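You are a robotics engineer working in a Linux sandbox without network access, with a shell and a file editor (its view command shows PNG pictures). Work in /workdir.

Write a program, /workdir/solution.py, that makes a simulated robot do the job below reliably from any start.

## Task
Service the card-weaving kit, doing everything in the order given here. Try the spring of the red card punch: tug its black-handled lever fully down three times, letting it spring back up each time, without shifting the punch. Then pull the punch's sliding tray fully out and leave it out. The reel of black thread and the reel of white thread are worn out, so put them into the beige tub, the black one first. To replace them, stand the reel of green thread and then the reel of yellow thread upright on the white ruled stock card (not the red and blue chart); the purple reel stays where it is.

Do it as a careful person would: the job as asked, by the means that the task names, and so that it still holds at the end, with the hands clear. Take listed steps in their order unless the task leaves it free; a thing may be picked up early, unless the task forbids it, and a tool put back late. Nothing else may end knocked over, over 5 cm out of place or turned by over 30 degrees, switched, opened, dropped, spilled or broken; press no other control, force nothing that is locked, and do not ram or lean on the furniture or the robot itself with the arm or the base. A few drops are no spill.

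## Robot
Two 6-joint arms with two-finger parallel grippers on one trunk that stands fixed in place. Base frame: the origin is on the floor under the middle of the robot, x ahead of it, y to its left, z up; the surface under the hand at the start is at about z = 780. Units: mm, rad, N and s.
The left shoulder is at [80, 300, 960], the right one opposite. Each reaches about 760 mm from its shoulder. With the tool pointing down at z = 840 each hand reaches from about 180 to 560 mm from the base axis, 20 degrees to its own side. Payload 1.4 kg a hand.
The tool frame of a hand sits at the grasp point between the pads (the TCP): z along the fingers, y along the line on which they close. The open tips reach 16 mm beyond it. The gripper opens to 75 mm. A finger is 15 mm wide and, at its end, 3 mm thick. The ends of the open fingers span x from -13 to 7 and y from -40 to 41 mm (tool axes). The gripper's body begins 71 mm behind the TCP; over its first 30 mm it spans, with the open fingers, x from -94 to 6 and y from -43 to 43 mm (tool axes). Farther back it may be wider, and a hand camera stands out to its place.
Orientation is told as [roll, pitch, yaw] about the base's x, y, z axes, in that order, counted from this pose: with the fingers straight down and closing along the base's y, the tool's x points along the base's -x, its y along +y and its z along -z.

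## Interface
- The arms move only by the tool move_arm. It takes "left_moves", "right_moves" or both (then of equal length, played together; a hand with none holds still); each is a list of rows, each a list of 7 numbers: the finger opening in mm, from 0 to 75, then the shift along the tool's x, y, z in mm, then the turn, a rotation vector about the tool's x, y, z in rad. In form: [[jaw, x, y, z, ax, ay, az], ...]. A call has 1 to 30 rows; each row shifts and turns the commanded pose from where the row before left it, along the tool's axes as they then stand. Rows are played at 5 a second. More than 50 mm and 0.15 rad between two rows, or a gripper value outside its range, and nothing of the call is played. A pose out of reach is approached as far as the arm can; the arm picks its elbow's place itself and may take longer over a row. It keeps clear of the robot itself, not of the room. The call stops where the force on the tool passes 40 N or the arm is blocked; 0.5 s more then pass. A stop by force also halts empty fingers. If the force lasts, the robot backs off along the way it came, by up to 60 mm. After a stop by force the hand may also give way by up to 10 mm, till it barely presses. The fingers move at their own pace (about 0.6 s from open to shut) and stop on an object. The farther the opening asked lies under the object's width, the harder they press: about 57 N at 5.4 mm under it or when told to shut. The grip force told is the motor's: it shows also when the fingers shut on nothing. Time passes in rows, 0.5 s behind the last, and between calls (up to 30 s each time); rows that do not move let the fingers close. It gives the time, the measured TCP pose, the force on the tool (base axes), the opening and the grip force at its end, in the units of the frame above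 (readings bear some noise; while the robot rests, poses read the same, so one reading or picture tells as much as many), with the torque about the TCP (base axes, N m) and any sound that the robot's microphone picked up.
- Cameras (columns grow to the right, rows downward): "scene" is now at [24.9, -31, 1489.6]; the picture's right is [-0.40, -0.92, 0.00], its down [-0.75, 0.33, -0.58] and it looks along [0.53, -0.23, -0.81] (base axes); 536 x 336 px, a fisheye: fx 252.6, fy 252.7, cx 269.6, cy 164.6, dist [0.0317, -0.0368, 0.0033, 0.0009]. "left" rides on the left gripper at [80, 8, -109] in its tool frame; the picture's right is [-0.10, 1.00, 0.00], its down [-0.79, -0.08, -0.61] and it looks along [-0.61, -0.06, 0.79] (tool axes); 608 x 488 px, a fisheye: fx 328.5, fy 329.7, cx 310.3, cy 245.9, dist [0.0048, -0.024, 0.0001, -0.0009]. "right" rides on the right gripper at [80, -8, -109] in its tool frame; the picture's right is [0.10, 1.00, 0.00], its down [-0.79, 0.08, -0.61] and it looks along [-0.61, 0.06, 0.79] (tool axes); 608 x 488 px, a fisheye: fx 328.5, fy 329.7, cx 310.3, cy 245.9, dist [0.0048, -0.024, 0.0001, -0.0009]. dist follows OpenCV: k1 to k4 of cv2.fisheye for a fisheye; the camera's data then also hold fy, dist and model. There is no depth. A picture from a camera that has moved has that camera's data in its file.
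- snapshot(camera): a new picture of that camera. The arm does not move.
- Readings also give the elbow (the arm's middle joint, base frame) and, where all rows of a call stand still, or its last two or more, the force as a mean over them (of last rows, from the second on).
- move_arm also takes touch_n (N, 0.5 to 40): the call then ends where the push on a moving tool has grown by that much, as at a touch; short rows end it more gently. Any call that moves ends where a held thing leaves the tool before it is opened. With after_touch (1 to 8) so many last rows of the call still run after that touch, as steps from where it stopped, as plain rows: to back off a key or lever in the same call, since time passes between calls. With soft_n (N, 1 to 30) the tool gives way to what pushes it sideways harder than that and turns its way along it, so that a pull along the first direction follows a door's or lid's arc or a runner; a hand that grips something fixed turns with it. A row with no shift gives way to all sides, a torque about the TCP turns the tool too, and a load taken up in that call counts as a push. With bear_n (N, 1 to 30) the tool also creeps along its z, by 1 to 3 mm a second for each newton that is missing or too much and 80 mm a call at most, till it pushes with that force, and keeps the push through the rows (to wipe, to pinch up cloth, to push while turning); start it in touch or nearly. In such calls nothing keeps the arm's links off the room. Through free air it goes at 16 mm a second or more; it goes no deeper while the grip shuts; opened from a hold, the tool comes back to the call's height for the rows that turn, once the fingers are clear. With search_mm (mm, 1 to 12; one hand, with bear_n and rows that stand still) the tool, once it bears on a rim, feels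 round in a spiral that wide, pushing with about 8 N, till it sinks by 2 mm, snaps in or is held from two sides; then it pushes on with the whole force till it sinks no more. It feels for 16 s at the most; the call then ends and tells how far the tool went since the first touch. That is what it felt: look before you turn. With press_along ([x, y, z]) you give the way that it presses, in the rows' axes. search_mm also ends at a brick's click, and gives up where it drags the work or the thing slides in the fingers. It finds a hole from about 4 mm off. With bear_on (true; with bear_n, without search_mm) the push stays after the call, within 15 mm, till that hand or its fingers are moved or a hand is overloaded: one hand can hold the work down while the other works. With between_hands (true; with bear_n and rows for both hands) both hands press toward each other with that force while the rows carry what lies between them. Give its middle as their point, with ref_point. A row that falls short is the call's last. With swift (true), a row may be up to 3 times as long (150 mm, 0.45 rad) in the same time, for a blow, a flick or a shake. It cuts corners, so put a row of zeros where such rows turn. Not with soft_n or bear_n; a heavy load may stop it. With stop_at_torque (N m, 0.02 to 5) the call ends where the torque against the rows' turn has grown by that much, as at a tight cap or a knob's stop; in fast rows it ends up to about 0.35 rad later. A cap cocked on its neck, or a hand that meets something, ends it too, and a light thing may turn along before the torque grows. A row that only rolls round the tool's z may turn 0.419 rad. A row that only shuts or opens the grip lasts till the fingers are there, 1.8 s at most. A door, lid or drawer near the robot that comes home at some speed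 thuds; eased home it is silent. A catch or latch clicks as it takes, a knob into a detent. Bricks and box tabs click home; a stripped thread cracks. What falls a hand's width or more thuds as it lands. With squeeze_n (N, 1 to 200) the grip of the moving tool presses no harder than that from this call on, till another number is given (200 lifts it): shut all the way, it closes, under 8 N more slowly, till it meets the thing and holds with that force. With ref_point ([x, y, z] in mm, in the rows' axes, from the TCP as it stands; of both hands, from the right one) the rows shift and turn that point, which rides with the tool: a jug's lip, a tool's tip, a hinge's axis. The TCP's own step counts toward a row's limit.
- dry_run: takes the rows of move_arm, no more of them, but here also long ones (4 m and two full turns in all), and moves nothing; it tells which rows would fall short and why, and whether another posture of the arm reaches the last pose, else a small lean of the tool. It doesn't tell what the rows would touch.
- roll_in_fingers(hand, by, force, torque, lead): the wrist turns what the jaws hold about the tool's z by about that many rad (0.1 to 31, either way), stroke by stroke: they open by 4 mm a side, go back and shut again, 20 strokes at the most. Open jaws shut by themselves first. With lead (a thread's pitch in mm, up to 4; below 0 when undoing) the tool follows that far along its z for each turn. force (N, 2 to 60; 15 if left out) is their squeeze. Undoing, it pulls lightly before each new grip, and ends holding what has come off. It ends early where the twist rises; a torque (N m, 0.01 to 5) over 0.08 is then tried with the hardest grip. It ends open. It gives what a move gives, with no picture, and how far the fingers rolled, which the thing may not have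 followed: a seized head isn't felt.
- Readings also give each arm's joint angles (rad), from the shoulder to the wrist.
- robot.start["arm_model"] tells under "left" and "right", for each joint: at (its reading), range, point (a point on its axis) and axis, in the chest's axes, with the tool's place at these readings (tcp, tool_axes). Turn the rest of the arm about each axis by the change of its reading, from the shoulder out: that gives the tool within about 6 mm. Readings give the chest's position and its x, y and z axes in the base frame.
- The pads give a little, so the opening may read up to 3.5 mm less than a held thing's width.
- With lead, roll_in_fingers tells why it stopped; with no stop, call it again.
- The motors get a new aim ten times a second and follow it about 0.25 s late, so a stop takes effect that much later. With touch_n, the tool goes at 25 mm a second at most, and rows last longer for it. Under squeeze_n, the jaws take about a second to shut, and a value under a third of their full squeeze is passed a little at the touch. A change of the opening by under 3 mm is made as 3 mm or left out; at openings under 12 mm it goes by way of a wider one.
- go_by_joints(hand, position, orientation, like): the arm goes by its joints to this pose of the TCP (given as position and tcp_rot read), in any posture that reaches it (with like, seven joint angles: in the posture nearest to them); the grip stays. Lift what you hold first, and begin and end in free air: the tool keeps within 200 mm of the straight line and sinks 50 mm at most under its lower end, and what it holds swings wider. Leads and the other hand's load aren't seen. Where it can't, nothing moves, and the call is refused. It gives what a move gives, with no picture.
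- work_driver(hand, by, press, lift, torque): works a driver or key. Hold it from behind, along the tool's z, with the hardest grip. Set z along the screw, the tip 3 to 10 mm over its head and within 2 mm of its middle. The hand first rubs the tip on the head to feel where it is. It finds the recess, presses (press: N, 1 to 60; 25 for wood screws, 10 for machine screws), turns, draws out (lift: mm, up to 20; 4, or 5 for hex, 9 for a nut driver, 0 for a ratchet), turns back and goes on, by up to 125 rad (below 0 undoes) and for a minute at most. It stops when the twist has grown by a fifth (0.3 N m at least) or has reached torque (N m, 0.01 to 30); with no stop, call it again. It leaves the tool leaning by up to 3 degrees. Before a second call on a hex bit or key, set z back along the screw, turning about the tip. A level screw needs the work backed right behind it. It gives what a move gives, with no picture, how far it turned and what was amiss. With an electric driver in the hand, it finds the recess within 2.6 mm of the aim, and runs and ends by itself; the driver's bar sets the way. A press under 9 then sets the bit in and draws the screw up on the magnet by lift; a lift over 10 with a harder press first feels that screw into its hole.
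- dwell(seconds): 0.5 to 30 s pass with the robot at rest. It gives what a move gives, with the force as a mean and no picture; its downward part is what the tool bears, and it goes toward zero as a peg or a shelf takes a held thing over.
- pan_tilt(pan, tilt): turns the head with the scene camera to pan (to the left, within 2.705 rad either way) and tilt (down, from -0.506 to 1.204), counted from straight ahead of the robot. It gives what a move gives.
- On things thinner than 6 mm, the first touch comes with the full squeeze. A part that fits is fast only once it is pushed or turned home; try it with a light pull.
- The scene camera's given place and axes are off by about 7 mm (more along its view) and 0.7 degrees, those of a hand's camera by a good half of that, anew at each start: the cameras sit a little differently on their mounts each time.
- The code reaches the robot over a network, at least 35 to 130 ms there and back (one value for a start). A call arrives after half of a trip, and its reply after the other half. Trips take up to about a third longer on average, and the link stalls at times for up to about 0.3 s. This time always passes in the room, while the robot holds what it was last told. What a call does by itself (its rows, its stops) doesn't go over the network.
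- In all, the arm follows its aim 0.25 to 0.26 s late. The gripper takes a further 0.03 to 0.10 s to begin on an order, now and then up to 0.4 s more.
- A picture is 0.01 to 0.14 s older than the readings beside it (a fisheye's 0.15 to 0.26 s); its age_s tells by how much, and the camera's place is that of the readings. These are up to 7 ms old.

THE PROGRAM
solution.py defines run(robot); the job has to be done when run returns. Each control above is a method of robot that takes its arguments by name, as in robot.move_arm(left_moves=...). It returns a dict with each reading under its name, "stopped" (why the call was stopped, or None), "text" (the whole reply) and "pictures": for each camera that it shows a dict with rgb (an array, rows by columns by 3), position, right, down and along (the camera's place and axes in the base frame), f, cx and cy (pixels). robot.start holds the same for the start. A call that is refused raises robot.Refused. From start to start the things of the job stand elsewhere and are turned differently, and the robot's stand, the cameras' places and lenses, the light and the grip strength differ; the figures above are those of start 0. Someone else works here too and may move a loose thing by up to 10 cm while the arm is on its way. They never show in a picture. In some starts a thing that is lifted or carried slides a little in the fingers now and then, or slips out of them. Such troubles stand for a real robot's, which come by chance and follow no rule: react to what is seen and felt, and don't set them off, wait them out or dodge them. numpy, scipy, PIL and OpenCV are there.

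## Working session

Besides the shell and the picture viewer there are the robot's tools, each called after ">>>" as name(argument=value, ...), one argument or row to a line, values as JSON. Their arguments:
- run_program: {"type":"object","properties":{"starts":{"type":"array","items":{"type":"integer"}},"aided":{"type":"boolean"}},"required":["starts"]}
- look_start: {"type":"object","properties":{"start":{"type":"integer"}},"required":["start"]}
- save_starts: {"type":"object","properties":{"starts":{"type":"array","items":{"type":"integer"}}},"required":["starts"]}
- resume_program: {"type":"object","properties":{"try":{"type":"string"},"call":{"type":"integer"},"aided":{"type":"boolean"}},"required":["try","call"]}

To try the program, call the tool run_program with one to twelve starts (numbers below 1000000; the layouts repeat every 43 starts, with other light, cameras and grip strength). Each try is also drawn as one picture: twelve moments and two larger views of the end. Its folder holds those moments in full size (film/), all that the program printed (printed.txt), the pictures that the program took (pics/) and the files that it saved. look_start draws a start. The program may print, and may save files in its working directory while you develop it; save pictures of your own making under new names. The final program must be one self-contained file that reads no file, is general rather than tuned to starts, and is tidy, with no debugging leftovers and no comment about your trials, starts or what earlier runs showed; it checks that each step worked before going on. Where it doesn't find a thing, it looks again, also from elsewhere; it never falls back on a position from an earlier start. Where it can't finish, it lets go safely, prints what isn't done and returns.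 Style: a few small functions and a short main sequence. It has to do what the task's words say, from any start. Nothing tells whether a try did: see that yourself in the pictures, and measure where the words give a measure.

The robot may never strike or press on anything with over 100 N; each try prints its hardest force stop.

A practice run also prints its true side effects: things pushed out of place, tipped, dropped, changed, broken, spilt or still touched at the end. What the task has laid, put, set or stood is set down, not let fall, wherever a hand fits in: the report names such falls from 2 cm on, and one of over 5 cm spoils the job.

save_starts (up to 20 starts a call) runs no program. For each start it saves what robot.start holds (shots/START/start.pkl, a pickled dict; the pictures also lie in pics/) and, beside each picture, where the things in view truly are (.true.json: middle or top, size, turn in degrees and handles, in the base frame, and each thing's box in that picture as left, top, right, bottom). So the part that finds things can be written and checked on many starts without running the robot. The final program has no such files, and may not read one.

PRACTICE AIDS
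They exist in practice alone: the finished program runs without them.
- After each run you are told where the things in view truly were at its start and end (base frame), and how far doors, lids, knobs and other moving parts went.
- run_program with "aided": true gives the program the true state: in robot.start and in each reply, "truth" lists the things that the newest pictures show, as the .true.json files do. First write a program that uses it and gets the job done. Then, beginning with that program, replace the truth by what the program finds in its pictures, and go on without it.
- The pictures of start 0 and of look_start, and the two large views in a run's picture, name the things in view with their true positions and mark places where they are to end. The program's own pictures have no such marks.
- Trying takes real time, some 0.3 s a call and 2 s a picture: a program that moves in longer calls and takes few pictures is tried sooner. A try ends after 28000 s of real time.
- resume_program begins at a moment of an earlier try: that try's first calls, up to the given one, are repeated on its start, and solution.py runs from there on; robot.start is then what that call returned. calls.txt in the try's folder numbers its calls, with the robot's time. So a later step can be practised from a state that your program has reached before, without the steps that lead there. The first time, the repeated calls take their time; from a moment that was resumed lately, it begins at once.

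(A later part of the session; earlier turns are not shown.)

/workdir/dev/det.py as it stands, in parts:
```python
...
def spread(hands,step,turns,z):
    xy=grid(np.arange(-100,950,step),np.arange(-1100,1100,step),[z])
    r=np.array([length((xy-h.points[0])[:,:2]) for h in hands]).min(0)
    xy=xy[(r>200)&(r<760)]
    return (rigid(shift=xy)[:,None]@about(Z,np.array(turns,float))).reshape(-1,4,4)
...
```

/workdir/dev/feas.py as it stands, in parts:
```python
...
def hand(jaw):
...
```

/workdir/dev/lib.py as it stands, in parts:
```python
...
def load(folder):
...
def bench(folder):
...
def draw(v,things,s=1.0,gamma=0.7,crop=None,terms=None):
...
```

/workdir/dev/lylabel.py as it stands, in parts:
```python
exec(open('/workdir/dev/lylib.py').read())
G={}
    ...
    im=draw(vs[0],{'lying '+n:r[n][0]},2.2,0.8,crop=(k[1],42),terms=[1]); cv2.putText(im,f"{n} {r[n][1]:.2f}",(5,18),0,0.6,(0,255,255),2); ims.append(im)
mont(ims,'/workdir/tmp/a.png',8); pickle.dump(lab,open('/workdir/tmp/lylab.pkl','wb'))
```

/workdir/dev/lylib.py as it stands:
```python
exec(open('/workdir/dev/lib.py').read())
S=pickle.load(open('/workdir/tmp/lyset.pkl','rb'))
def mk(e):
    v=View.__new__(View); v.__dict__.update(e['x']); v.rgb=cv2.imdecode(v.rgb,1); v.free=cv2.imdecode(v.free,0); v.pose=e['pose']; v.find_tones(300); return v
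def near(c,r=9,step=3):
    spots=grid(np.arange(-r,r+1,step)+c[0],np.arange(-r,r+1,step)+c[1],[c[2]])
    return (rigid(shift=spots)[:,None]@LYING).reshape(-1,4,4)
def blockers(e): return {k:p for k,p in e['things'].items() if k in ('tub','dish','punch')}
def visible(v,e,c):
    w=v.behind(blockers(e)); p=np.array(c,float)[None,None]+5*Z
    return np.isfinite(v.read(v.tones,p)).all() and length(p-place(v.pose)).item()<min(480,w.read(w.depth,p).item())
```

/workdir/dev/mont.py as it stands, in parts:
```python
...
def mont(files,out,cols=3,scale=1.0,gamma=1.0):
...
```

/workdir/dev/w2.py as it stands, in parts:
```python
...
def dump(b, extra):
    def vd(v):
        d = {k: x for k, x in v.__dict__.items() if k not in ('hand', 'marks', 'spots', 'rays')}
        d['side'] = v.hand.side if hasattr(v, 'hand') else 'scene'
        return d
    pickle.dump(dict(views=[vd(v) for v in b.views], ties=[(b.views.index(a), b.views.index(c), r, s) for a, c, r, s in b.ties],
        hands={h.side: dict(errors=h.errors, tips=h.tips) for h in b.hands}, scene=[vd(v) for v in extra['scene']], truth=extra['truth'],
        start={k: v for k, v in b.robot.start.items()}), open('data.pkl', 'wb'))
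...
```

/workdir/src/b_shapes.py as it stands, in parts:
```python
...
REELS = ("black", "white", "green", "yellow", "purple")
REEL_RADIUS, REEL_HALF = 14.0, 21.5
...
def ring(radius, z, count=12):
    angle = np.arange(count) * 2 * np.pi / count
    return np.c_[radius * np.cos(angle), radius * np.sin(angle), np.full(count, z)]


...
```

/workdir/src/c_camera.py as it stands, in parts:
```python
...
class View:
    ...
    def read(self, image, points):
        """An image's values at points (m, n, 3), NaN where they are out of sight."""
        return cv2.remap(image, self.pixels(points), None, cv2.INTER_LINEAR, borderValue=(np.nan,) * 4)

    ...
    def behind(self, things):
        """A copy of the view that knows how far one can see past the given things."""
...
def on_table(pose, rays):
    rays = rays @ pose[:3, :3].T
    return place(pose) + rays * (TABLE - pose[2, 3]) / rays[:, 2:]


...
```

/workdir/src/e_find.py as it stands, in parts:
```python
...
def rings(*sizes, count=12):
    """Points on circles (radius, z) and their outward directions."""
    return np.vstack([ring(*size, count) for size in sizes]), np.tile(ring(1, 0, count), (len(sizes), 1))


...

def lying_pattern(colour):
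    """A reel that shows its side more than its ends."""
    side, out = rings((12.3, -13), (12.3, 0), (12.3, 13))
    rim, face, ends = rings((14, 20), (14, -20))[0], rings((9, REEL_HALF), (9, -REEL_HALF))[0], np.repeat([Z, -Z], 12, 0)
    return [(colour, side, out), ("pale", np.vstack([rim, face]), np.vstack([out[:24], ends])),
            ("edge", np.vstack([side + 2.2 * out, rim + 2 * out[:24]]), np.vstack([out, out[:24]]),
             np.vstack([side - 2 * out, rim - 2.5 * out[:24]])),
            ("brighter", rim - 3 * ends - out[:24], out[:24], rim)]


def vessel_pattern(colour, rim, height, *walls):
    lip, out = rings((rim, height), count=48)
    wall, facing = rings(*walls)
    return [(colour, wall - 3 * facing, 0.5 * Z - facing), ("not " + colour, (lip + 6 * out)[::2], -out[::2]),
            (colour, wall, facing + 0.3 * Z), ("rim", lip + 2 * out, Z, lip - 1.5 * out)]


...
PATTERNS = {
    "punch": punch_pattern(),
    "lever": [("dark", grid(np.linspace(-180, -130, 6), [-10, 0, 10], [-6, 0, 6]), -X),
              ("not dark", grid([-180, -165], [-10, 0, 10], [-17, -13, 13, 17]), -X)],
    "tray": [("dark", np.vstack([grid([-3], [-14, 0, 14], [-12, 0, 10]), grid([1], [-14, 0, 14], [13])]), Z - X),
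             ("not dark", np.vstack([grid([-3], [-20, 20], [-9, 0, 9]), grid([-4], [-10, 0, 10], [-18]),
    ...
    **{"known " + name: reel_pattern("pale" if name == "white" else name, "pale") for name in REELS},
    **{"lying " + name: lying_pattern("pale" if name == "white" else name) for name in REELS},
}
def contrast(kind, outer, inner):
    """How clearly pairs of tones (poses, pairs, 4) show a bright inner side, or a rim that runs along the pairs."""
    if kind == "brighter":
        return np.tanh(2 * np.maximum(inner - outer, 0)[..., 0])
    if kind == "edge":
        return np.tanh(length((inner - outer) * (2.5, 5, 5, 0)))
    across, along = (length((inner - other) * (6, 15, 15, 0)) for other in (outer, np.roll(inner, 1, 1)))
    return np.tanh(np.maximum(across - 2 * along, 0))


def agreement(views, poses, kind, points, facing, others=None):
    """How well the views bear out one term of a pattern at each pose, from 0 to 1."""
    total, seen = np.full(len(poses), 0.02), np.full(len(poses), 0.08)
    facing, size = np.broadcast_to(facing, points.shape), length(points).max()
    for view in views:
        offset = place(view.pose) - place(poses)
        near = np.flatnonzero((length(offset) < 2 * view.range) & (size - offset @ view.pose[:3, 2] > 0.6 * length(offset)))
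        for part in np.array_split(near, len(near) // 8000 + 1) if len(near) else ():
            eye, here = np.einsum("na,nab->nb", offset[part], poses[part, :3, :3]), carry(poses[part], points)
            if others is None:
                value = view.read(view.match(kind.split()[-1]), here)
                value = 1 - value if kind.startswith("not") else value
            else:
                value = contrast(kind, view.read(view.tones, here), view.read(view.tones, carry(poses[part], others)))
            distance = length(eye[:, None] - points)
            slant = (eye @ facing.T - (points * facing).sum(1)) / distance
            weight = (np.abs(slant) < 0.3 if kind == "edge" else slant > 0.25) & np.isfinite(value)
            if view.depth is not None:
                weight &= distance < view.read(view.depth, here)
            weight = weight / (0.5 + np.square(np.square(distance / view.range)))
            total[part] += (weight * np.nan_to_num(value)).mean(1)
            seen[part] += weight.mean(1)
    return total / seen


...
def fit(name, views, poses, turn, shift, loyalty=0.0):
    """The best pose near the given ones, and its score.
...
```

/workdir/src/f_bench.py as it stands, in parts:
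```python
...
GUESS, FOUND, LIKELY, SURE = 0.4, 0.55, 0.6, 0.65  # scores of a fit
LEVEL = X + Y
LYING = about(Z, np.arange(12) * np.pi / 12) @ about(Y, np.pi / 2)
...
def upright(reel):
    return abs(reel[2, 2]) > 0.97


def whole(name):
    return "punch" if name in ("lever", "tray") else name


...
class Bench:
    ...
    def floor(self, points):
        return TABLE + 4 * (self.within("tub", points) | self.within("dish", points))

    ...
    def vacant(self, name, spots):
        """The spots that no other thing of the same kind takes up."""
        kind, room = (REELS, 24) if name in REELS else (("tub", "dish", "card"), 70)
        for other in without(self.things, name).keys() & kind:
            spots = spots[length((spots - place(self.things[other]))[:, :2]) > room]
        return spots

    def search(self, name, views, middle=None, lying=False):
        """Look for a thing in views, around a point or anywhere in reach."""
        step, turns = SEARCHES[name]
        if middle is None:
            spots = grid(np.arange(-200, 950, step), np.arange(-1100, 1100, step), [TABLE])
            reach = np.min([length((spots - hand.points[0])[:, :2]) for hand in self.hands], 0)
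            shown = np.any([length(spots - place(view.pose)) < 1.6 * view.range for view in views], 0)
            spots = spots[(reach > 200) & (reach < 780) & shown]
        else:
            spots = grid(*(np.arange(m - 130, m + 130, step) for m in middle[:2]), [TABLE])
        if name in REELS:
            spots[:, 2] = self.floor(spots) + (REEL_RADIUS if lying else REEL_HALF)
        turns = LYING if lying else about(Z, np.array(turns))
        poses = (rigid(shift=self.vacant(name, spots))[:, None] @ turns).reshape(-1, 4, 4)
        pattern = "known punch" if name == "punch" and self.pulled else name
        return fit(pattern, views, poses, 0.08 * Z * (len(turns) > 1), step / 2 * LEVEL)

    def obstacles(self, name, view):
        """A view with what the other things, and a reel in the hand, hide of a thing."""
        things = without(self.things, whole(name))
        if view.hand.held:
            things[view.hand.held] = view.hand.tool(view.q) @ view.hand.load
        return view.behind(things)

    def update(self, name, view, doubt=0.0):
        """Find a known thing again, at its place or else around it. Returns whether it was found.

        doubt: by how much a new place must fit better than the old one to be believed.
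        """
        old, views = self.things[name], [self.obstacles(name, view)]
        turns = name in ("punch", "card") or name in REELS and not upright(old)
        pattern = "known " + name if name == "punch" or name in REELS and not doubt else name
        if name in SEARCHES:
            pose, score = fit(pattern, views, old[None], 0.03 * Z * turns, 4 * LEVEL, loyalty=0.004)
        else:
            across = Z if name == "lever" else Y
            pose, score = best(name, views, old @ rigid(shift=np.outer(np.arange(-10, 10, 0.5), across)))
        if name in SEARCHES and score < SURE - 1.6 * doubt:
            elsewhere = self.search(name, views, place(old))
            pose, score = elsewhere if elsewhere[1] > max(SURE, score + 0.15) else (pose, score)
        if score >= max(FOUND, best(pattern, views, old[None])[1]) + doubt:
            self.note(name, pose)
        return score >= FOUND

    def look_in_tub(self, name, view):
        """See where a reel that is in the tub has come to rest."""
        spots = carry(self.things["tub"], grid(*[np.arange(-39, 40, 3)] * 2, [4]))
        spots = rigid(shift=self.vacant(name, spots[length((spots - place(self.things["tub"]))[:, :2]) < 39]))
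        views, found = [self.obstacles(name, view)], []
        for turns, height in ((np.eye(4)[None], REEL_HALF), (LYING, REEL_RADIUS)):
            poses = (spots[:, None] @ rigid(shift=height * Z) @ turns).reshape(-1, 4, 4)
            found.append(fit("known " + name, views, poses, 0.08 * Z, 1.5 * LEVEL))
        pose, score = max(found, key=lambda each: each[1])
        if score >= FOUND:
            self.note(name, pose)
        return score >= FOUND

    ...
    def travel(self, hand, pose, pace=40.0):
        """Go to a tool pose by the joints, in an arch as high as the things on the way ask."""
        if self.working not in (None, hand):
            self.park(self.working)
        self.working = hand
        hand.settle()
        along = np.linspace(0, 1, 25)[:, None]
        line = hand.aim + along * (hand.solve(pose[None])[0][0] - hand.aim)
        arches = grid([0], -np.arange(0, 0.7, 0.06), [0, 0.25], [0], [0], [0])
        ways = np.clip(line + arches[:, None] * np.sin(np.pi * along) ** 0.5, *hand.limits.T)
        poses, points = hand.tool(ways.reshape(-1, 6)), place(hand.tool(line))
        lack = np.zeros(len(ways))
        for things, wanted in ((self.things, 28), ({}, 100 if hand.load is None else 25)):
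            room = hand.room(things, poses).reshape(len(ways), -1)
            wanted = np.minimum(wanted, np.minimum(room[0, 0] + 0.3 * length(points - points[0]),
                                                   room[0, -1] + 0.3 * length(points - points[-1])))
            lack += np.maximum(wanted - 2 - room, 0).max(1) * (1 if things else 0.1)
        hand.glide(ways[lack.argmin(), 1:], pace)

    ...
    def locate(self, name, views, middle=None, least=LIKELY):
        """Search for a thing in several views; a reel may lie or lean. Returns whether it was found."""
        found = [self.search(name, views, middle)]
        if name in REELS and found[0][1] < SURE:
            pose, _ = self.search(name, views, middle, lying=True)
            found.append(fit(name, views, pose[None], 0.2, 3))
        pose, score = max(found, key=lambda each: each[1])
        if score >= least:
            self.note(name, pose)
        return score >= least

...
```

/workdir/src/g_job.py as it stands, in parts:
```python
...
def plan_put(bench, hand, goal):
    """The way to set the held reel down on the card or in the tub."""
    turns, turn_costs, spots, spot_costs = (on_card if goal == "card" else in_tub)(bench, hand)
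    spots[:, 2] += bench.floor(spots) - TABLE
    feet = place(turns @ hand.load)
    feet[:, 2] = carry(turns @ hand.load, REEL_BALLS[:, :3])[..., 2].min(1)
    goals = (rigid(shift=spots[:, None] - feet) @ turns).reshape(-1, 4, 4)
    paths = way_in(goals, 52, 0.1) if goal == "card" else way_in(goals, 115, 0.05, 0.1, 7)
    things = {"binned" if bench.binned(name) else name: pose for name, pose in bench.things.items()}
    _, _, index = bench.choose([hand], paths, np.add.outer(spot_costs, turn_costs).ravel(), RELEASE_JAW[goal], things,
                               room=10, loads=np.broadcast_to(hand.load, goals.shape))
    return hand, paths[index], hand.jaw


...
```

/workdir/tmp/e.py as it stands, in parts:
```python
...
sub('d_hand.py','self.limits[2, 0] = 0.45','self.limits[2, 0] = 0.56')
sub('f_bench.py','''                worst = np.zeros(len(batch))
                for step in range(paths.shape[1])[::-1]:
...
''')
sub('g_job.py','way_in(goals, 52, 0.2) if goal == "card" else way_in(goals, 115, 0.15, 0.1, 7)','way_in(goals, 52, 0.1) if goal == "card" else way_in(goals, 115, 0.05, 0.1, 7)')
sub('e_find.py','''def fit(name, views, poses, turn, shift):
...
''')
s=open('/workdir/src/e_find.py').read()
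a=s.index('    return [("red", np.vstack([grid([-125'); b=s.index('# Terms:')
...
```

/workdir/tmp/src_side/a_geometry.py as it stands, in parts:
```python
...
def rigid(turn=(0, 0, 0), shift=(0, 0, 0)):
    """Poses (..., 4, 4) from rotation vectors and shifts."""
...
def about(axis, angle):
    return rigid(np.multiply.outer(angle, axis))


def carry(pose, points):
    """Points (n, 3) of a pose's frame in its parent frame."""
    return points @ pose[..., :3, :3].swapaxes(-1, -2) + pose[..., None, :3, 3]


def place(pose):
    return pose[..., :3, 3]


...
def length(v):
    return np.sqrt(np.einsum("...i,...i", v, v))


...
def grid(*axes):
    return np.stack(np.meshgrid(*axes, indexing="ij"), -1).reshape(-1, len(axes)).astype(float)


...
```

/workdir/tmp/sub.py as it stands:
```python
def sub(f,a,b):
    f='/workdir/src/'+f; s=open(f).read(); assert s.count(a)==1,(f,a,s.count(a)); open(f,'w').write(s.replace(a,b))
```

View /workdir/tmp/a.png

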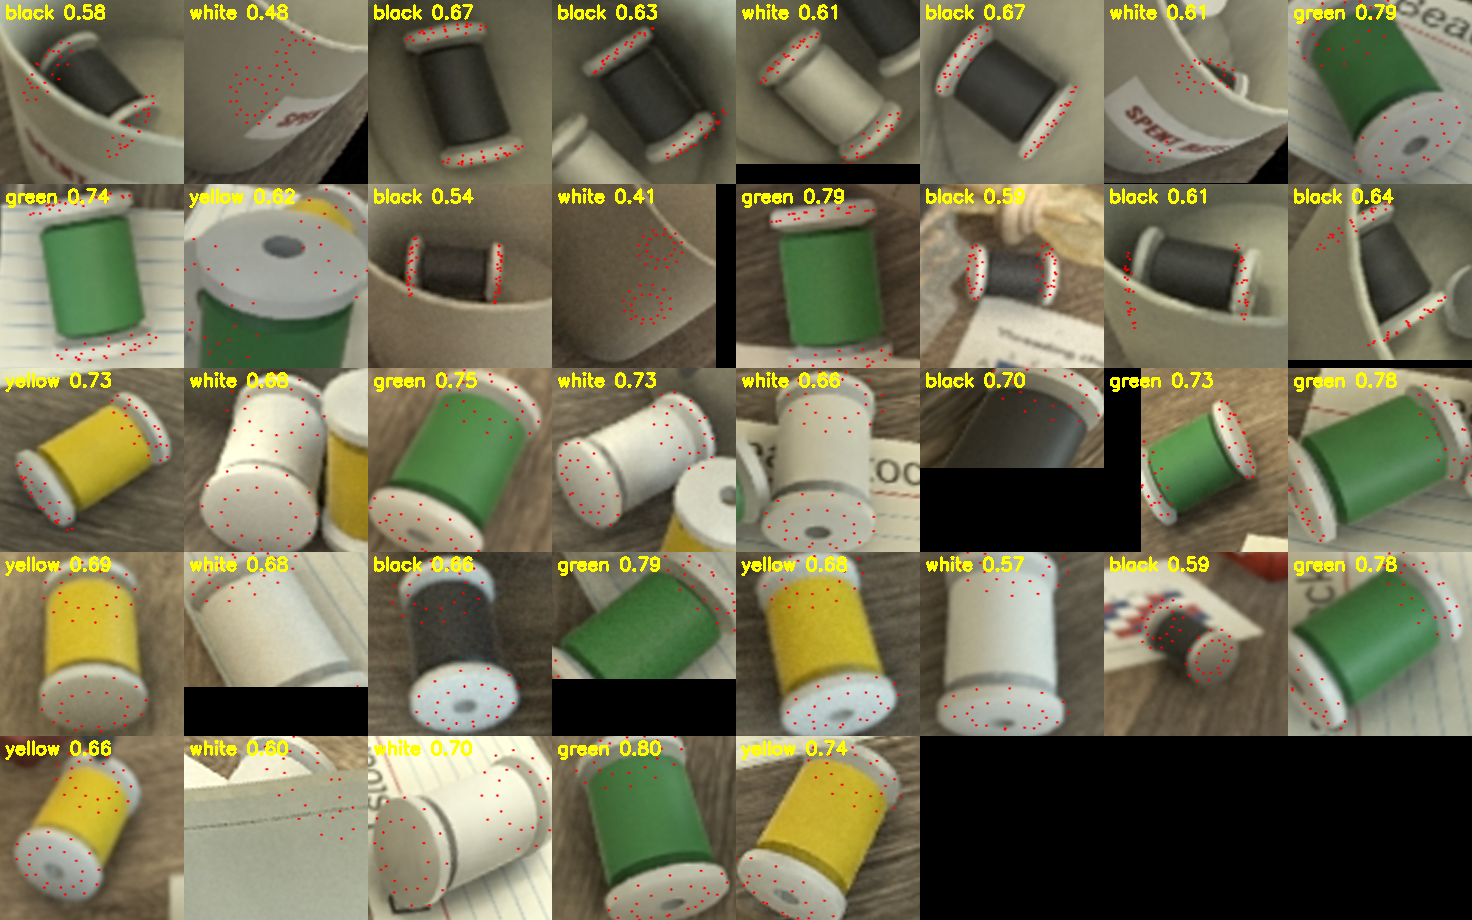

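```bash
cd /workdir && cat > dev/lyprof.py <<'E'
exec(open('/workdir/dev/lylib.py').read())
lab=pickle.load(open('/workdir/tmp/lylab.pkl','rb'))
P={}; C={}
for k,(n,pose) in lab.items():
    for e in S:
        if e['run']==k[0] and any(length(np.subtract(t['centre'],k[1]))<3 for t in e['reels']) and length(place(e['pose'])-k[1])<300:
            v=mk(e)
            if not visible(v,e,k[1]): continue
            p,s=fit('lying '+n,[v],pose[None],0.03*Z,2*LEVEL)
            if s<0.55: continue
            eye=carry(np.linalg.inv(p),place(v.pose)[None])[0]; u=eye*(1,1,0)/length(eye[:2]); sg=np.sign(eye[2])
            z=np.arange(-24,24.1,1.0); prof=v.read(v.tones,carry(p,12.6*u+sg*np.outer(z,Z))[None])[0]
            sl=abs(eye[2])/length(eye)
            P.setdefault((n,sl>0.3),[]).append(prof[:,0]-prof[24,0]); C.setdefault(n,[]).append(prof[18:30].mean(0))
np.set_printoptions(precision=1,linewidth=250)
for k in sorted(P): print(k,len(P[k])); print('  ',' '.join(f'{int(z)}:{x*10:.0f}' for z,x in zip(np.arange(-24,25),np.nanmedian(P[k],0)) if abs(z)>11))
np.set_printoptions(precision=2)
for n in C: print(n,np.nanpercentile(C[n],[2,20,50,80,98],axis=0)[:,:3].T)
E
python3 dev/lyprof.py
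```

```text
('black', np.False_) 8
   -24:-1 -23:-1 -22:3 -21:10 -20:11 -19:11 -18:10 -17:6 -16:3 -15:1 -14:-2 -13:-1 -12:-1 12:0 13:-1 14:-4 15:-4 16:4 17:8 18:12 19:13 20:13 21:10 22:7 23:5 24:4
('black', np.True_) 4
   -24:2 -23:2 -22:5 -21:12 -20:13 -19:13 -18:11 -17:8 -16:8 -15:7 -14:5 -13:-0 -12:0 12:0 13:0 14:-3 15:-4 16:-1 17:9 18:13 19:14 20:13 21:11 22:10 23:10 24:9
('green', np.False_) 16
   -24:6 -23:7 -22:7 -21:8 -20:9 -19:9 -18:8 -17:4 -16:3 -15:1 -14:-3 -13:-0 -12:0 12:-0 13:-0 14:-2 15:-6 16:-1 17:4 18:7 19:8 20:8 21:7 22:5 23:3 24:2
('green', np.True_) 24
   -24:7 -23:7 -22:7 -21:8 -20:9 -19:9 -18:8 -17:5 -16:5 -15:4 -14:2 -13:0 -12:0 12:-0 13:0 14:-1 15:-4 16:-4 17:2 18:7 19:9 20:9 21:8 22:7 23:6 24:6
('white', np.False_) 9
   -24:-7 -23:-6 -22:-5 -21:-2 -20:-1 -19:-1 -18:-1 -17:-3 -16:-3 -15:-4 -14:-3 -13:-1 -12:-0 12:-0 13:-0 14:-1 15:-4 16:-5 17:-4 18:-2 19:-1 20:0 21:-2 22:-3 23:-4 24:-5
('white', np.True_) 31
   -24:-7 -23:-7 -22:-5 -21:-2 -20:-0 -19:-1 -18:-1 -17:-3 -16:-3 -15:-3 -14:-3 -13:-1 -12:-0 12:-0 13:-0 14:-1 15:-2 16:-4 17:-4 18:-2 19:-1 20:-1 21:-1 22:-2 23:-2 24:-3
('yellow', np.False_) 11
   -24:-2 -23:-2 -22:1 -21:4 -20:5 -19:5 -18:3 -17:1 -16:-0 -15:-2 -14:-1 -13:0 -12:0 12:-0 13:-0 14:-3 15:-5 16:-3 17:1 18:4 19:5 20:4 21:3 22:1 23:-1 24:-1
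('yellow', np.True_) 15
   -24:-2 -23:-1 -22:0 -21:4 -20:5 -19:4 -18:3 -17:2 -16:1 -15:1 -14:1 -13:1 -12:1 12:-0 13:-0 14:-1 15:-2 16:-3 17:-0 18:3 19:4 20:5 21:4 22:3 23:2 24:1
black [[-0.93 -0.83 -0.7  -0.56 -0.5 ]
 [-0.15 -0.14 -0.12 -0.09 -0.07]
 [ 0.08  0.1   0.12  0.16  0.19]]
white [[ 0.39  0.58  0.73  0.81  0.88]
 [-0.19 -0.15 -0.13 -0.11 -0.06]
 [ 0.05  0.09  0.15  0.19  0.23]]
green [[-0.47 -0.23 -0.17 -0.1   0.05]
 [-0.82 -0.75 -0.71 -0.66 -0.61]
 [-0.47 -0.41 -0.36 -0.31 -0.25]]
yellow [[ 0.03  0.1   0.21  0.28  0.33]
 [-0.04 -0.    0.02  0.03  0.06]
 [-1.31 -1.2  -1.1  -0.98 -0.84]]
```

```bash
cd /workdir && python3 - <<'E'
import re
s=open('src/e_find.py').read()
a=s.index('def lying_pattern'); b=s.index('def vessel_pattern')
s=s[:a]+'''def lying_pattern(colour):
    """A reel that shows its side more than its ends, with a dark groove between the thread and each flange."""
    def pair(radius, z):
        return rings((radius, z), (radius, -z))[0]

    out, ends = rings((1, 0), (1, 0))[1], np.repeat([Z, -Z], 12, 0)
    return [(colour, pair(12.3, 8), out),
            ("pale", np.vstack([pair(14, 19.5), pair(9, REEL_HALF)]), np.vstack([out, ends])),
            ("edge", np.vstack([pair(14.5, 9), pair(16, 19.5)]), np.vstack([out, out]),
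             np.vstack([pair(10.3, 9), pair(11.5, 19.5)])),
            ("brighter", pair(12.6, 15.5), out - 0.5 * ends, pair(14, 19.5)),
            ("brighter", pair(12.6, 15.5), out - 0.5 * ends, pair(12.3, 11.5))][:5 if colour == "pale" else 4]


'''+s[b:]
s=s.replace('''lying_pattern("pale" if name == "white" else name)''','''lying_pattern({"white": "pale", "black": "dark"}.get(name, name))''')
open('src/e_find.py','w').write(s)
E
cat > dev/lyeval.py <<'E'
exec(open('/workdir/dev/lylib.py').read())
lab=pickle.load(open('/workdir/tmp/lylab.pkl','rb'))
if len(sys.argv)>1: exec(open(sys.argv[1]).read())
R={}; F={}; worst=[]; dice=np.random.default_rng(0)
for e in S:
    v=None
    for k,(n,pose) in lab.items():
        if e['run']==k[0] and any(length(np.subtract(t['centre'],k[1]))<3 for t in e['reels']) and length(place(e['pose'])-k[1])<400:
            v=v or mk(e)
            if not visible(v,e,k[1]): continue
            p,s=fit('lying '+n,[v.behind(blockers(e))],near(k[1],8,4),0.08*Z,2*LEVEL)
            R.setdefault((n,k[1][2]>796),[]).append((s,length(place(p)-k[1]),np.degrees(np.arccos(min(1,abs(p[:3,2]@pose[:3,2])))),length(place(v.pose)-k[1])))
    if dice.random()<0.22:
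        v=v or mk(e); c=on_table(v.pose,np.array([[0,-0.1,1.0]]))[0]
        spots=grid(np.arange(-200,200,4)+c[0],np.arange(-200,200,4)+c[1],[794]); 
        for t in e['reels']: spots=spots[length((spots-t['centre'])[:,:2])>30]
        for n in REELS[:4]:
            if n in REELS[2:] and dice.random()<0.6: continue
            p,s=fit('lying '+n,[v.behind(blockers(e))],(rigid(shift=spots)[:,None]@LYING).reshape(-1,4,4),0.08*Z,2*LEVEL)
            F.setdefault(n,[]).append(s); im=draw(v,{'lying '+n:p},2.2,0.8,crop=(place(p),42),terms=[1]); cv2.putText(im,f"{n} {s:.2f} d{length(place(p-v.pose)):.0f}",(5,18),0,0.55,(0,255,255),2); worst.append((s,im))
for k in sorted(R):
    r=np.array(R[k]); print(k,len(r),'score',np.percentile(r[:,0],[5,20,50,90]),'err',np.percentile(r[:,1],[50,90]),'ang',np.percentile(r[:,2],[50,90]))
for n in F: print('false',n,len(F[n]),np.percentile(F[n],[50,80,95,100]))
worst.sort(key=lambda x:-x[0]); mont([w[1] for w in worst[:16]],'/workdir/tmp/a.png',8)
E
time python3 dev/lyeval.py
```

```text
('black', False) 35 score [0.52 0.6  0.66 0.75] err [1.93 3.76] ang [3.36 7.41]
('black', True) 21 score [0.36 0.49 0.57 0.68] err [2.32 5.17] ang [ 5.06 31.36]
('green', False) 85 score [0.61 0.67 0.73 0.8 ] err [1.98 3.96] ang [2.01 6.65]
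('white', False) 89 score [0.5  0.53 0.61 0.69] err [1.97 3.02] ang [3.57 6.83]
('white', True) 8 score [0.37 0.42 0.48 0.58] err [ 9.43 11.81] ang [ 3.06 27.16]
('yellow', False) 76 score [0.55 0.62 0.67 0.76] err [2.3  4.09] ang [2.72 6.08]
false black 78 [0.47 0.53 0.6  0.64]
false white 78 [0.47 0.51 0.54 0.62]
false yellow 35 [0.37 0.4  0.49 0.52]
false green 42 [0.37 0.42 0.51 0.53]
real	2m36.167s
user	4m18.114s
sys	0m3.046s
```

View /workdir/tmp/a.png

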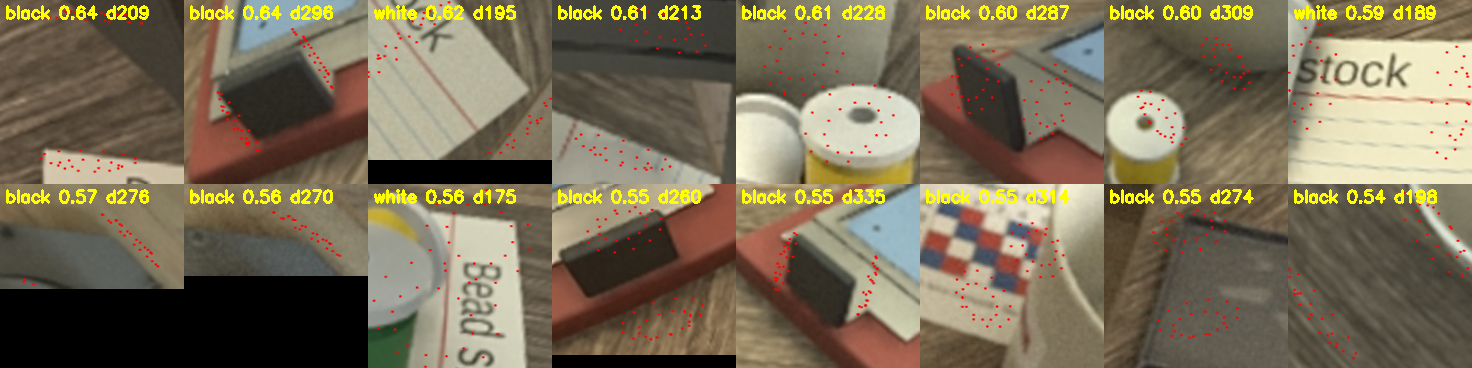

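```bash
cd /workdir && cat > tmp/v1.py <<'E'
def lying_pattern(colour):
    out=ring(1,0); terms=[(colour,*rings((12.3,-8),(12.3,8)))]
    for s in (1,-1):
        rim,groove=ring(14,19.5*s),ring(12.6,15.5*s)
        terms+=[("pale",np.vstack([rim,ring(9,REEL_HALF*s)]),np.vstack([out,np.tile(s*Z,(12,1))]))]
    terms+=[("edge",*rings((14.5,9),(14.5,-9),(16,19.5),(16,-19.5)),rings((10.3,9),(10.3,-9),(11.5,19.5),(11.5,-19.5))[0])]
    g,o=rings((12.6,15.5),(12.6,-15.5)); o=o-0.5*np.repeat([Z,-Z],12,0)
    terms+=[("brighter",g,o,rings((14,19.5),(14,-19.5))[0])]
    if colour=='pale': terms+=[("brighter",g,o,rings((12.3,11.5),(12.3,-11.5))[0])]
    return terms
PATTERNS.update({"lying "+n:lying_pattern({"white":"pale","black":"dark"}.get(n,n)) for n in REELS})
E
cat > dev/lyeval.py <<'E'
exec(open('/workdir/dev/lylib.py').read())
cv2.setNumThreads(1)
lab=pickle.load(open('/workdir/tmp/lylab.pkl','rb'))
if len(sys.argv)>1: exec(open(sys.argv[1]).read())
R={}; F={}; worst=[]; dice=np.random.default_rng(0); last=[]; dump=[]
for e in S:
    v=mk(e); w=v.behind(blockers(e)); last=[x for x in last if x[0]['run']==e['run'] and e['i']-x[0]['i']<4][-2:]+[(e,v,w)]
    for k,(n,pose) in lab.items():
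        has=lambda e: e['run']==k[0] and any(length(np.subtract(t['centre'],k[1]))<3 for t in e['reels'])
        if has(e) and length(place(e['pose'])-k[1])<400 and visible(v,e,k[1]):
            p,s=fit('lying '+n,[w],near(k[1],8,4),0.08*Z,2*LEVEL)
            s3=fit('lying '+n,[x[2] for x in last],p[None],0.08*Z,2*LEVEL)[1] if len(last)==3 and all(has(x[0]) for x in last) else np.nan
            R.setdefault((n,k[1][2]>796),[]).append((s,length(place(p)-k[1]),np.degrees(np.arccos(min(1,abs(p[:3,2]@pose[:3,2])))),s3))
            dump.append((n,1,[float(agreement([w],p[None],*t)[0]) for t in PATTERNS['lying '+n]]))
    if dice.random()<0.3 and len(last)==3:
        c=on_table(v.pose,np.array([[0,-0.1,1.0]]))[0]
        spots=grid(np.arange(-160,160,4)+c[0],np.arange(-160,160,4)+c[1],[794]); 
        for x in last:
            for t in x[0]['reels']: spots=spots[length((spots-t['centre'])[:,:2])>30]
        for n in REELS[:2]:
            P=(rigid(shift=spots)[:,None]@LYING).reshape(-1,4,4)
            p,s=fit('lying '+n,[w],P,0.08*Z,2*LEVEL); p3,s3=fit('lying '+n,[x[2] for x in last],P,0.08*Z,2*LEVEL)
            dump.append((n,0,[float(agreement([w],p[None],*t)[0]) for t in PATTERNS['lying '+n]]))
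            F.setdefault(n,[]).append((s,s3)); im=draw(v,{'lying '+n:p},2.2,0.8,crop=(place(p),42),terms=[1,2]); cv2.putText(im,f"{n} {s:.2f} d{length(place(p-v.pose)):.0f}",(5,18),0,0.55,(0,255,255),2); worst.append((s,im))
for k in sorted(R):
    r=np.array(R[k]); print(k,len(r),'score',np.percentile(r[:,0],[5,20,50,90]),'3v',np.nanpercentile(r[:,3],[5,20,50,90]),'err',np.percentile(r[:,1],[50,90]),'ang',np.percentile(r[:,2],[50,90]))
for n in F: print('false',n,len(F[n]),*np.percentile(F[n],[50,80,95,100],axis=0).T)
for n in REELS[:2]:
    for t in (1,0): print(n,t,np.percentile([d[2] for d in dump if d[:2]==(n,t)],[20,50,80],axis=0).T.round(2).tolist())
worst.sort(key=lambda x:-x[0]); mont([w[1] for w in worst[:16]],'/workdir/tmp/a.png',8)
E
export OMP_NUM_THREADS=1 OPENBLAS_NUM_THREADS=1; (python3 dev/lyeval.py > tmp/e0.txt &  python3 dev/lyeval.py tmp/v1.py > tmp/e1.txt; wait); cat tmp/e0.txt; echo; cat tmp/e1.txt
```

```text
('black', False) 35 score [0.52 0.6  0.66 0.75] 3v [0.57 0.64 0.73 0.82] err [1.93 3.76] ang [3.36 7.41]
('black', True) 21 score [0.36 0.49 0.57 0.68] 3v [0.42 0.53 0.62 0.74] err [2.32 5.17] ang [ 5.06 31.36]
('green', False) 85 score [0.61 0.67 0.73 0.8 ] 3v [0.68 0.75 0.81 0.88] err [1.98 3.96] ang [2.01 6.65]
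('white', False) 89 score [0.5  0.53 0.61 0.69] 3v [0.53 0.63 0.66 0.71] err [1.97 3.02] ang [3.57 6.83]
('white', True) 8 score [0.37 0.42 0.48 0.58] 3v [0.42 0.42 0.49 0.61] err [ 9.43 11.81] ang [ 3.06 27.16]
('yellow', False) 76 score [0.55 0.62 0.67 0.76] 3v [0.64 0.7  0.76 0.82] err [2.3  4.09] ang [2.72 6.08]
false black 83 [0.45 0.52 0.59 0.63] [0.44 0.52 0.56 0.64]
false white 83 [0.46 0.51 0.53 0.62] [0.45 0.48 0.52 0.57]
black 1 [[0.47, 0.67, 0.77], [0.57, 0.71, 0.8], [0.47, 0.57, 0.63], [0.53, 0.63, 0.74]]
black 0 [[0.27, 0.43, 0.59], [0.48, 0.65, 0.74], [0.32, 0.42, 0.51], [0.27, 0.37, 0.47]]
white 1 [[0.74, 0.82, 0.87], [0.7, 0.8, 0.87], [0.44, 0.53, 0.66], [0.34, 0.44, 0.57], [0.42, 0.49, 0.58]]
white 0 [[0.73, 0.8, 0.83], [0.71, 0.8, 0.84], [0.32, 0.37, 0.47], [0.2, 0.27, 0.34], [0.21, 0.3, 0.37]]

('black', False) 35 score [0.53 0.58 0.66 0.76] 3v [0.58 0.65 0.75 0.83] err [2.12 3.7 ] ang [3.56 7.95]
('black', True) 21 score [0.36 0.47 0.58 0.7 ] 3v [0.42 0.55 0.65 0.75] err [2.24 4.45] ang [ 5.95 18.56]
('green', False) 85 score [0.6  0.67 0.73 0.8 ] 3v [0.68 0.76 0.83 0.88] err [1.96 4.2 ] ang [2.33 6.61]
('white', False) 89 score [0.49 0.54 0.62 0.7 ] 3v [0.54 0.64 0.68 0.74] err [1.97 3.1 ] ang [3.93 7.29]
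('white', True) 8 score [0.38 0.43 0.5  0.59] 3v [0.43 0.44 0.52 0.62] err [ 7.17 12.7 ] ang [ 3.54 27.25]
('yellow', False) 76 score [0.55 0.61 0.67 0.76] 3v [0.65 0.72 0.77 0.83] err [2.29 4.14] ang [2.74 6.73]
false black 83 [0.46 0.52 0.57 0.62] [0.47 0.53 0.57 0.62]
false white 83 [0.47 0.52 0.56 0.61] [0.47 0.51 0.56 0.58]
black 1 [[0.46, 0.65, 0.77], [0.56, 0.69, 0.82], [0.59, 0.69, 0.78], [0.47, 0.57, 0.63], [0.53, 0.63, 0.74]]
black 0 [[0.26, 0.38, 0.54], [0.46, 0.67, 0.78], [0.51, 0.69, 0.8], [0.3, 0.38, 0.44], [0.25, 0.35, 0.44]]
white 1 [[0.74, 0.82, 0.87], [0.63, 0.75, 0.85], [0.61, 0.79, 0.89], [0.43, 0.52, 0.66], [0.34, 0.44, 0.57], [0.41, 0.49, 0.58]]
white 0 [[0.76, 0.81, 0.85], [0.68, 0.81, 0.89], [0.68, 0.74, 0.88], [0.27, 0.35, 0.4], [0.18, 0.24, 0.29], [0.19, 0.24, 0.31]]
```

```bash
cd /workdir && cat > tmp/v1.py <<'E'
_c=contrast
def contrast(kind,outer,inner):
    if kind=='groove':
        n=inner.shape[1]//2; d=(inner-outer)[...,0]; d=np.tanh(GAIN*np.minimum(d[:,:n],d[:,n:])); return np.c_[d,d]
    if kind=='edge': return np.tanh(length((inner - outer) * (4, 8, 8, 0)))**2
    return _c(kind,outer,inner)
_a=agreement
def agreement(*a): return np.maximum(_a(*a),0)
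GAIN=7
def lying_pattern(colour):
    out,ends=rings((1,0),(1,0))[1],np.repeat([Z,-Z],12,0); pair=lambda r,z: rings((r,z),(r,-z))[0]
    return [(colour,pair(12.3,8),out),("pale", np.vstack([pair(14, 19.5), pair(9, REEL_HALF)]), np.vstack([out, ends])),
      ("edge", np.vstack([pair(14.5, 9), pair(16, 19.5)]), np.vstack([out, out]), np.vstack([pair(10.3, 9), pair(11.5, 19.5)])),
      ("groove",np.vstack([pair(12.6,15.5)]*2),np.vstack([out-0.5*ends]*2),np.vstack([pair(14,19.5),pair(12.3,11.5)]))]
PATTERNS.update({"lying "+n:lying_pattern({"white":"pale","black":"dark"}.get(n,n)) for n in REELS})
E
cat > tmp/v2.py <<'E'
_c=contrast
def contrast(kind,outer,inner):
    if kind=='groove': return np.tanh(6*(inner-outer)[...,0])
    if kind=='edge': return np.tanh(length((inner - outer) * (4, 8, 8, 0)))**2
    return _c(kind,outer,inner)
_a=agreement
def agreement(*a): return np.maximum(_a(*a),0)
def lying_pattern(colour):
    out,ends=rings((1,0),(1,0))[1],np.repeat([Z,-Z],12,0); pair=lambda r,z: rings((r,z),(r,-z))[0]
    return [(colour,pair(12.3,8),out),("pale", np.vstack([pair(14, 19.5), pair(9, REEL_HALF)]), np.vstack([out, ends])),
      ("edge", np.vstack([pair(14.5, 9), pair(16, 19.5)]), np.vstack([out, out]), np.vstack([pair(10.3, 9), pair(11.5, 19.5)])),
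      ("groove",pair(12.6,15.5),out-0.5*ends,pair(14,19.5)),("groove",pair(12.6,15.5),out-0.5*ends,pair(12.3,11.5))][:5 if colour=='pale' else 4]
PATTERNS.update({"lying "+n:lying_pattern({"white":"pale"}.get(n,n)) for n in REELS})
E
export OMP_NUM_THREADS=1 OPENBLAS_NUM_THREADS=1; (python3 dev/lyeval.py tmp/v2.py > tmp/e0.txt &  python3 dev/lyeval.py tmp/v1.py > tmp/e1.txt; wait); cat tmp/e1.txt; echo; cat tmp/e0.txt
```

```text
('black', False) 35 score [0.32 0.38 0.44 0.56] 3v [0.3  0.3  0.36 0.45] err [ 6.72 11.57] ang [10.45 65.52]
('black', True) 21 score [0.34 0.38 0.43 0.53] 3v [0.27 0.32 0.38 0.5 ] err [ 8.79 11.21] ang [27.17 86.72]
('green', False) 85 score [0.41 0.43 0.5  0.6 ] 3v [0.3  0.3  0.39 0.49] err [ 5.8  10.32] ang [22.67 84.24]
('white', False) 89 score [0.56 0.62 0.7  0.8 ] 3v [0.58 0.72 0.78 0.84] err [2.1  3.39] ang [4.57 7.42]
('white', True) 8 score [0.39 0.47 0.53 0.65] 3v [0.46 0.49 0.53 0.69] err [3.9  9.99] ang [ 3.62 61.26]
('yellow', False) 76 score [0.38 0.46 0.6  0.71] 3v [0.3  0.37 0.54 0.76] err [3.23 7.47] ang [ 5.74 83.99]
false black 83 [0.38 0.48 0.56 0.62] [0.36 0.43 0.51 0.64]
false white 83 [0.52 0.56 0.62 0.66] [0.48 0.52 0.57 0.69]
black 1 [[0.43, 0.54, 0.64], [0.34, 0.51, 0.7], [0.39, 0.45, 0.54], [0.24, 0.34, 0.45]]
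black 0 [[0.25, 0.32, 0.54], [0.5, 0.63, 0.71], [0.3, 0.36, 0.46], [0.25, 0.29, 0.42]]
white 1 [[0.73, 0.82, 0.87], [0.71, 0.8, 0.87], [0.45, 0.55, 0.68], [0.49, 0.68, 0.81]]
white 0 [[0.73, 0.8, 0.83], [0.75, 0.8, 0.85], [0.29, 0.34, 0.41], [0.25, 0.31, 0.4]]

('black', False) 35 score [0.58 0.62 0.66 0.74] 3v [0.63 0.68 0.74 0.82] err [1.9 3.4] ang [3.14 6.72]
('black', True) 21 score [0.39 0.55 0.62 0.76] 3v [0.48 0.62 0.68 0.81] err [2.53 4.6 ] ang [ 8.02 20.9 ]
('green', False) 85 score [0.64 0.71 0.77 0.83] 3v [0.7  0.79 0.86 0.91] err [1.84 4.08] ang [2.05 6.95]
('white', False) 89 score [0.57 0.62 0.71 0.81] 3v [0.63 0.73 0.78 0.84] err [1.9  3.07] ang [4.42 7.01]
('white', True) 8 score [0.39 0.46 0.55 0.65] 3v [0.45 0.48 0.58 0.69] err [ 5.19 11.4 ] ang [ 3.6  28.16]
('yellow', False) 76 score [0.59 0.66 0.73 0.8 ] 3v [0.71 0.77 0.82 0.88] err [2.3 4. ] ang [2.47 6.86]
false black 83 [0.45 0.52 0.58 0.64] [0.45 0.52 0.6  0.67]
false white 83 [0.52 0.57 0.6  0.66] [0.5  0.52 0.59 0.7 ]
black 1 [[0.47, 0.63, 0.71], [0.61, 0.71, 0.8], [0.51, 0.59, 0.67], [0.68, 0.77, 0.81]]
black 0 [[0.25, 0.38, 0.57], [0.45, 0.63, 0.68], [0.29, 0.37, 0.46], [0.39, 0.52, 0.62]]
white 1 [[0.73, 0.82, 0.87], [0.68, 0.8, 0.87], [0.44, 0.55, 0.67], [0.48, 0.68, 0.81], [0.63, 0.74, 0.82]]
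white 0 [[0.73, 0.79, 0.83], [0.73, 0.79, 0.84], [0.28, 0.35, 0.44], [0.29, 0.4, 0.51], [0.31, 0.41, 0.5]]
```

```bash
cd /workdir && python3 - <<'E'
exec(open('tmp/sub.py').read())
sub('e_find.py','''            ("brighter", pair(12.6, 15.5), out - 0.5 * ends, pair(14, 19.5)),
            ("brighter", pair(12.6, 15.5), out - 0.5 * ends, pair(12.3, 11.5))][:5 if colour == "pale" else 4]
''','''            *[("groove", pair(12.6, 15.5), out - 0.5 * ends, bank) for bank in banks]]
''')
sub('e_find.py','''np.repeat([Z, -Z], 12, 0)
    return [(colour, pair''','''np.repeat([Z, -Z], 12, 0)
    banks = [pair(14, 19.5), pair(12.3, 11.5)] if colour == "pale" else [pair(14, 19.5)]
    return [(colour, pair''')
sub('e_find.py','''lying_pattern({"white": "pale", "black": "dark"}.get(name, name))''','''lying_pattern("pale" if name == "white" else name)''')
sub('e_find.py','''    """How clearly pairs of tones (poses, pairs, 4) show a bright inner side, or a rim that runs along the pairs."""
''','''    """How clearly pairs of tones (poses, pairs, 4) show a bright inner side, a groove, any edge, or a rim."""
''')
sub('e_find.py','''    if kind == "edge":
        return np.tanh(length((inner - outer) * (2.5, 5, 5, 0)))
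''','''    if kind == "groove":
        return np.tanh(6 * (inner - outer)[..., 0])
    if kind == "edge":
        return np.tanh(length((inner - outer) * (4, 8, 8, 0))) ** 2
''')
sub('e_find.py','''    return total / seen
''','''    return np.maximum(total / seen, 0)
''')
sub('f_bench.py','''    def search(self, name, views, middle=None, lying=False):
        """Look for a thing in views, around a point or anywhere in reach."""''','''    def search(self, name, views, middle=None):
        """The best pose of a thing in views, around a point or anywhere in reach, and its score."""''')
sub('f_bench.py','''        if name in REELS:
            spots[:, 2] = self.floor(spots) + (REEL_RADIUS if lying else REEL_HALF)
        turns = LYING if lying else about(Z, np.array(turns))
        poses = (rigid(shift=self.vacant(name, spots))[:, None] @ turns).reshape(-1, 4, 4)
        pattern = "known punch" if name == "punch" and self.pulled else name
        return fit(pattern, views, poses, 0.08 * Z * (len(turns) > 1), step / 2 * LEVEL)
''','''        spots = self.vacant(name, spots)
        if name in REELS:
            return self.search_reel(name, views, spots, name)
        pattern = "known punch" if name == "punch" and self.pulled else name
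        return fit(pattern, views, spread(spots, about(Z, np.array(turns))), 0.08 * Z * (len(turns) > 1), step / 2 * LEVEL)

    def search_reel(self, name, views, spots, standing):
        """Look at spots for a reel that stands, by the pattern named, or else lies or leans."""
        spots = spots * LEVEL + np.outer(self.floor(spots), Z)
        found = [fit(standing, views, spread(spots + REEL_HALF * Z, np.eye(4)), 0, 2 * LEVEL)]
        if found[0][1] < SURE:
            lying, score = fit("lying " + name, views, spread(spots + REEL_RADIUS * Z, LYING), 0.08 * Z, 2 * LEVEL)
            leaning, better = fit("lying " + name, views, lying[None], 0.2, 3)
            found += [(lying, score - 0.04), (leaning, better - 0.12)]  # these patterns are more easily met by chance
        return max(found, key=lambda each: each[1])
''')
sub('f_bench.py','''def whole(name):''','''def spread(spots, turns):
    return (rigid(shift=spots)[:, None] @ turns).reshape(-1, 4, 4)


def whole(name):''')
sub('f_bench.py','''        turns = name in ("punch", "card") or name in REELS and not upright(old)
        pattern = "known " + name if name == "punch" or name in REELS and not doubt else name
''','''        lies, mild = name in REELS and not upright(old), name == "punch" or name in REELS and not doubt
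        pattern, turns = ("lying " if lies else "known " if mild else "") + name, lies or name in ("punch", "card")
''')
sub('f_bench.py','''        spots = rigid(shift=self.vacant(name, spots[length((spots - place(self.things["tub"]))[:, :2]) < 39]))
        views, found = [self.obstacles(name, view)], []
        for turns, height in ((np.eye(4)[None], REEL_HALF), (LYING, REEL_RADIUS)):
            poses = (spots[:, None] @ rigid(shift=height * Z) @ turns).reshape(-1, 4, 4)
            found.append(fit("known " + name, views, poses, 0.08 * Z, 1.5 * LEVEL))
        pose, score = max(found, key=lambda each: each[1])
''','''        spots = self.vacant(name, spots[length(spots - place(self.things["tub"])) < 39])
        pose, score = self.search_reel(name, [self.obstacles(name, view)], spots, "known " + name)
''')
sub('f_bench.py','''        """Search for a thing in several views; a reel may lie or lean. Returns whether it was found."""
        found = [self.search(name, views, middle)]
        if name in REELS and found[0][1] < SURE:
            pose, _ = self.search(name, views, middle, lying=True)
            found.append(fit(name, views, pose[None], 0.2, 3))
        pose, score = max(found, key=lambda each: each[1])
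''','''        """Search for a thing in several views. Returns whether it was found."""
        pose, score = self.search(name, views, middle)
''')
sub('f_bench.py','''        """Go to a tool pose by the joints, in an arch as high as the things on the way ask."""''',
'''        """Go to a tool pose by the joints, in an arch that clears the known things and, by its height, moved ones."""''')
sub('f_bench.py','''        for things, wanted in ((self.things, 28), ({}, 100 if hand.load is None else 25)):
            room = hand.room(things, poses).reshape(len(ways), -1)
            wanted = np.minimum(wanted, np.minimum(room[0, 0] + 0.3 * length(points - points[0]),
                                                   room[0, -1] + 0.3 * length(points - points[-1])))
''','''        height = 60 if hand.held in ("green", "yellow") else 118  # low for a reel that is not to topple if it slips
        for things, wanted, climb in ((self.things, 28, 0.3), ({}, height, 1.2)):
            room = hand.room(things, poses).reshape(len(ways), -1)
            wanted = np.minimum(wanted, np.minimum(room[0, 0] + climb * length(points - points[0]),
                                                   room[0, -1] + climb * length(points - points[-1])))
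''')
sub('g_job.py','''    goals = (rigid(shift=spots[:, None] - feet) @ turns).reshape(-1, 4, 4)
''','''    goals = spread(spots, rigid(shift=-feet) @ turns)
''')
E
cat > dev/lycheck.py <<'E'
exec(open('/workdir/dev/lib.py').read())
for run,calls in (('050_start52',(343,346,349,355)),):
    b=bench('/workdir/runs/'+run)
    for v in b.views:
        if v.log['n'] in calls:
            v.pose=v.log['pose']; b.things=dict(v.log['things'])
            for n in ('black','white'):
                spots = carry(b.things["tub"], grid(*[np.arange(-39, 40, 3)] * 2, [4]))
                spots = b.vacant(n, spots[length(spots - place(b.things["tub"])) < 39])
                p,s=b.search_reel(n,[b.obstacles(n,v)],spots,'known '+n); print(v.log['n'],n,place(p),p[2,2].round(2),round(s,2), place(b.things[n]))
                b.look_in_tub(n,v)
E
python3 dev/lycheck.py
```

```text
343 black [ 635.97 -375.7   805.5 ] 1.0 0.29 [ 618.05 -379.51  805.5 ]
343 white [ 574.63 -401.69  798.  ] 0.0 0.33 [ 592.23 -398.08  805.5 ]
346 black [ 627.74 -368.79  798.  ] 0.0 0.71 [ 614.89 -376.58  805.5 ]
346 white [ 609.36 -400.54  798.  ] 0.0 0.72 [ 589.07 -395.15  805.5 ]
349 black [ 630.29 -366.77  798.  ] 0.0 0.58 [ 614.89 -376.58  805.5 ]
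349 white [ 610.55 -403.28  798.  ] 0.0 0.54 [ 589.07 -395.15  805.5 ]
355 black [ 626.11 -365.45  798.  ] 0.0 0.56 [ 614.89 -376.58  805.5 ]
355 white [ 608.85 -400.92  798.  ] 0.0 0.56 [ 589.07 -395.15  805.5 ]
```

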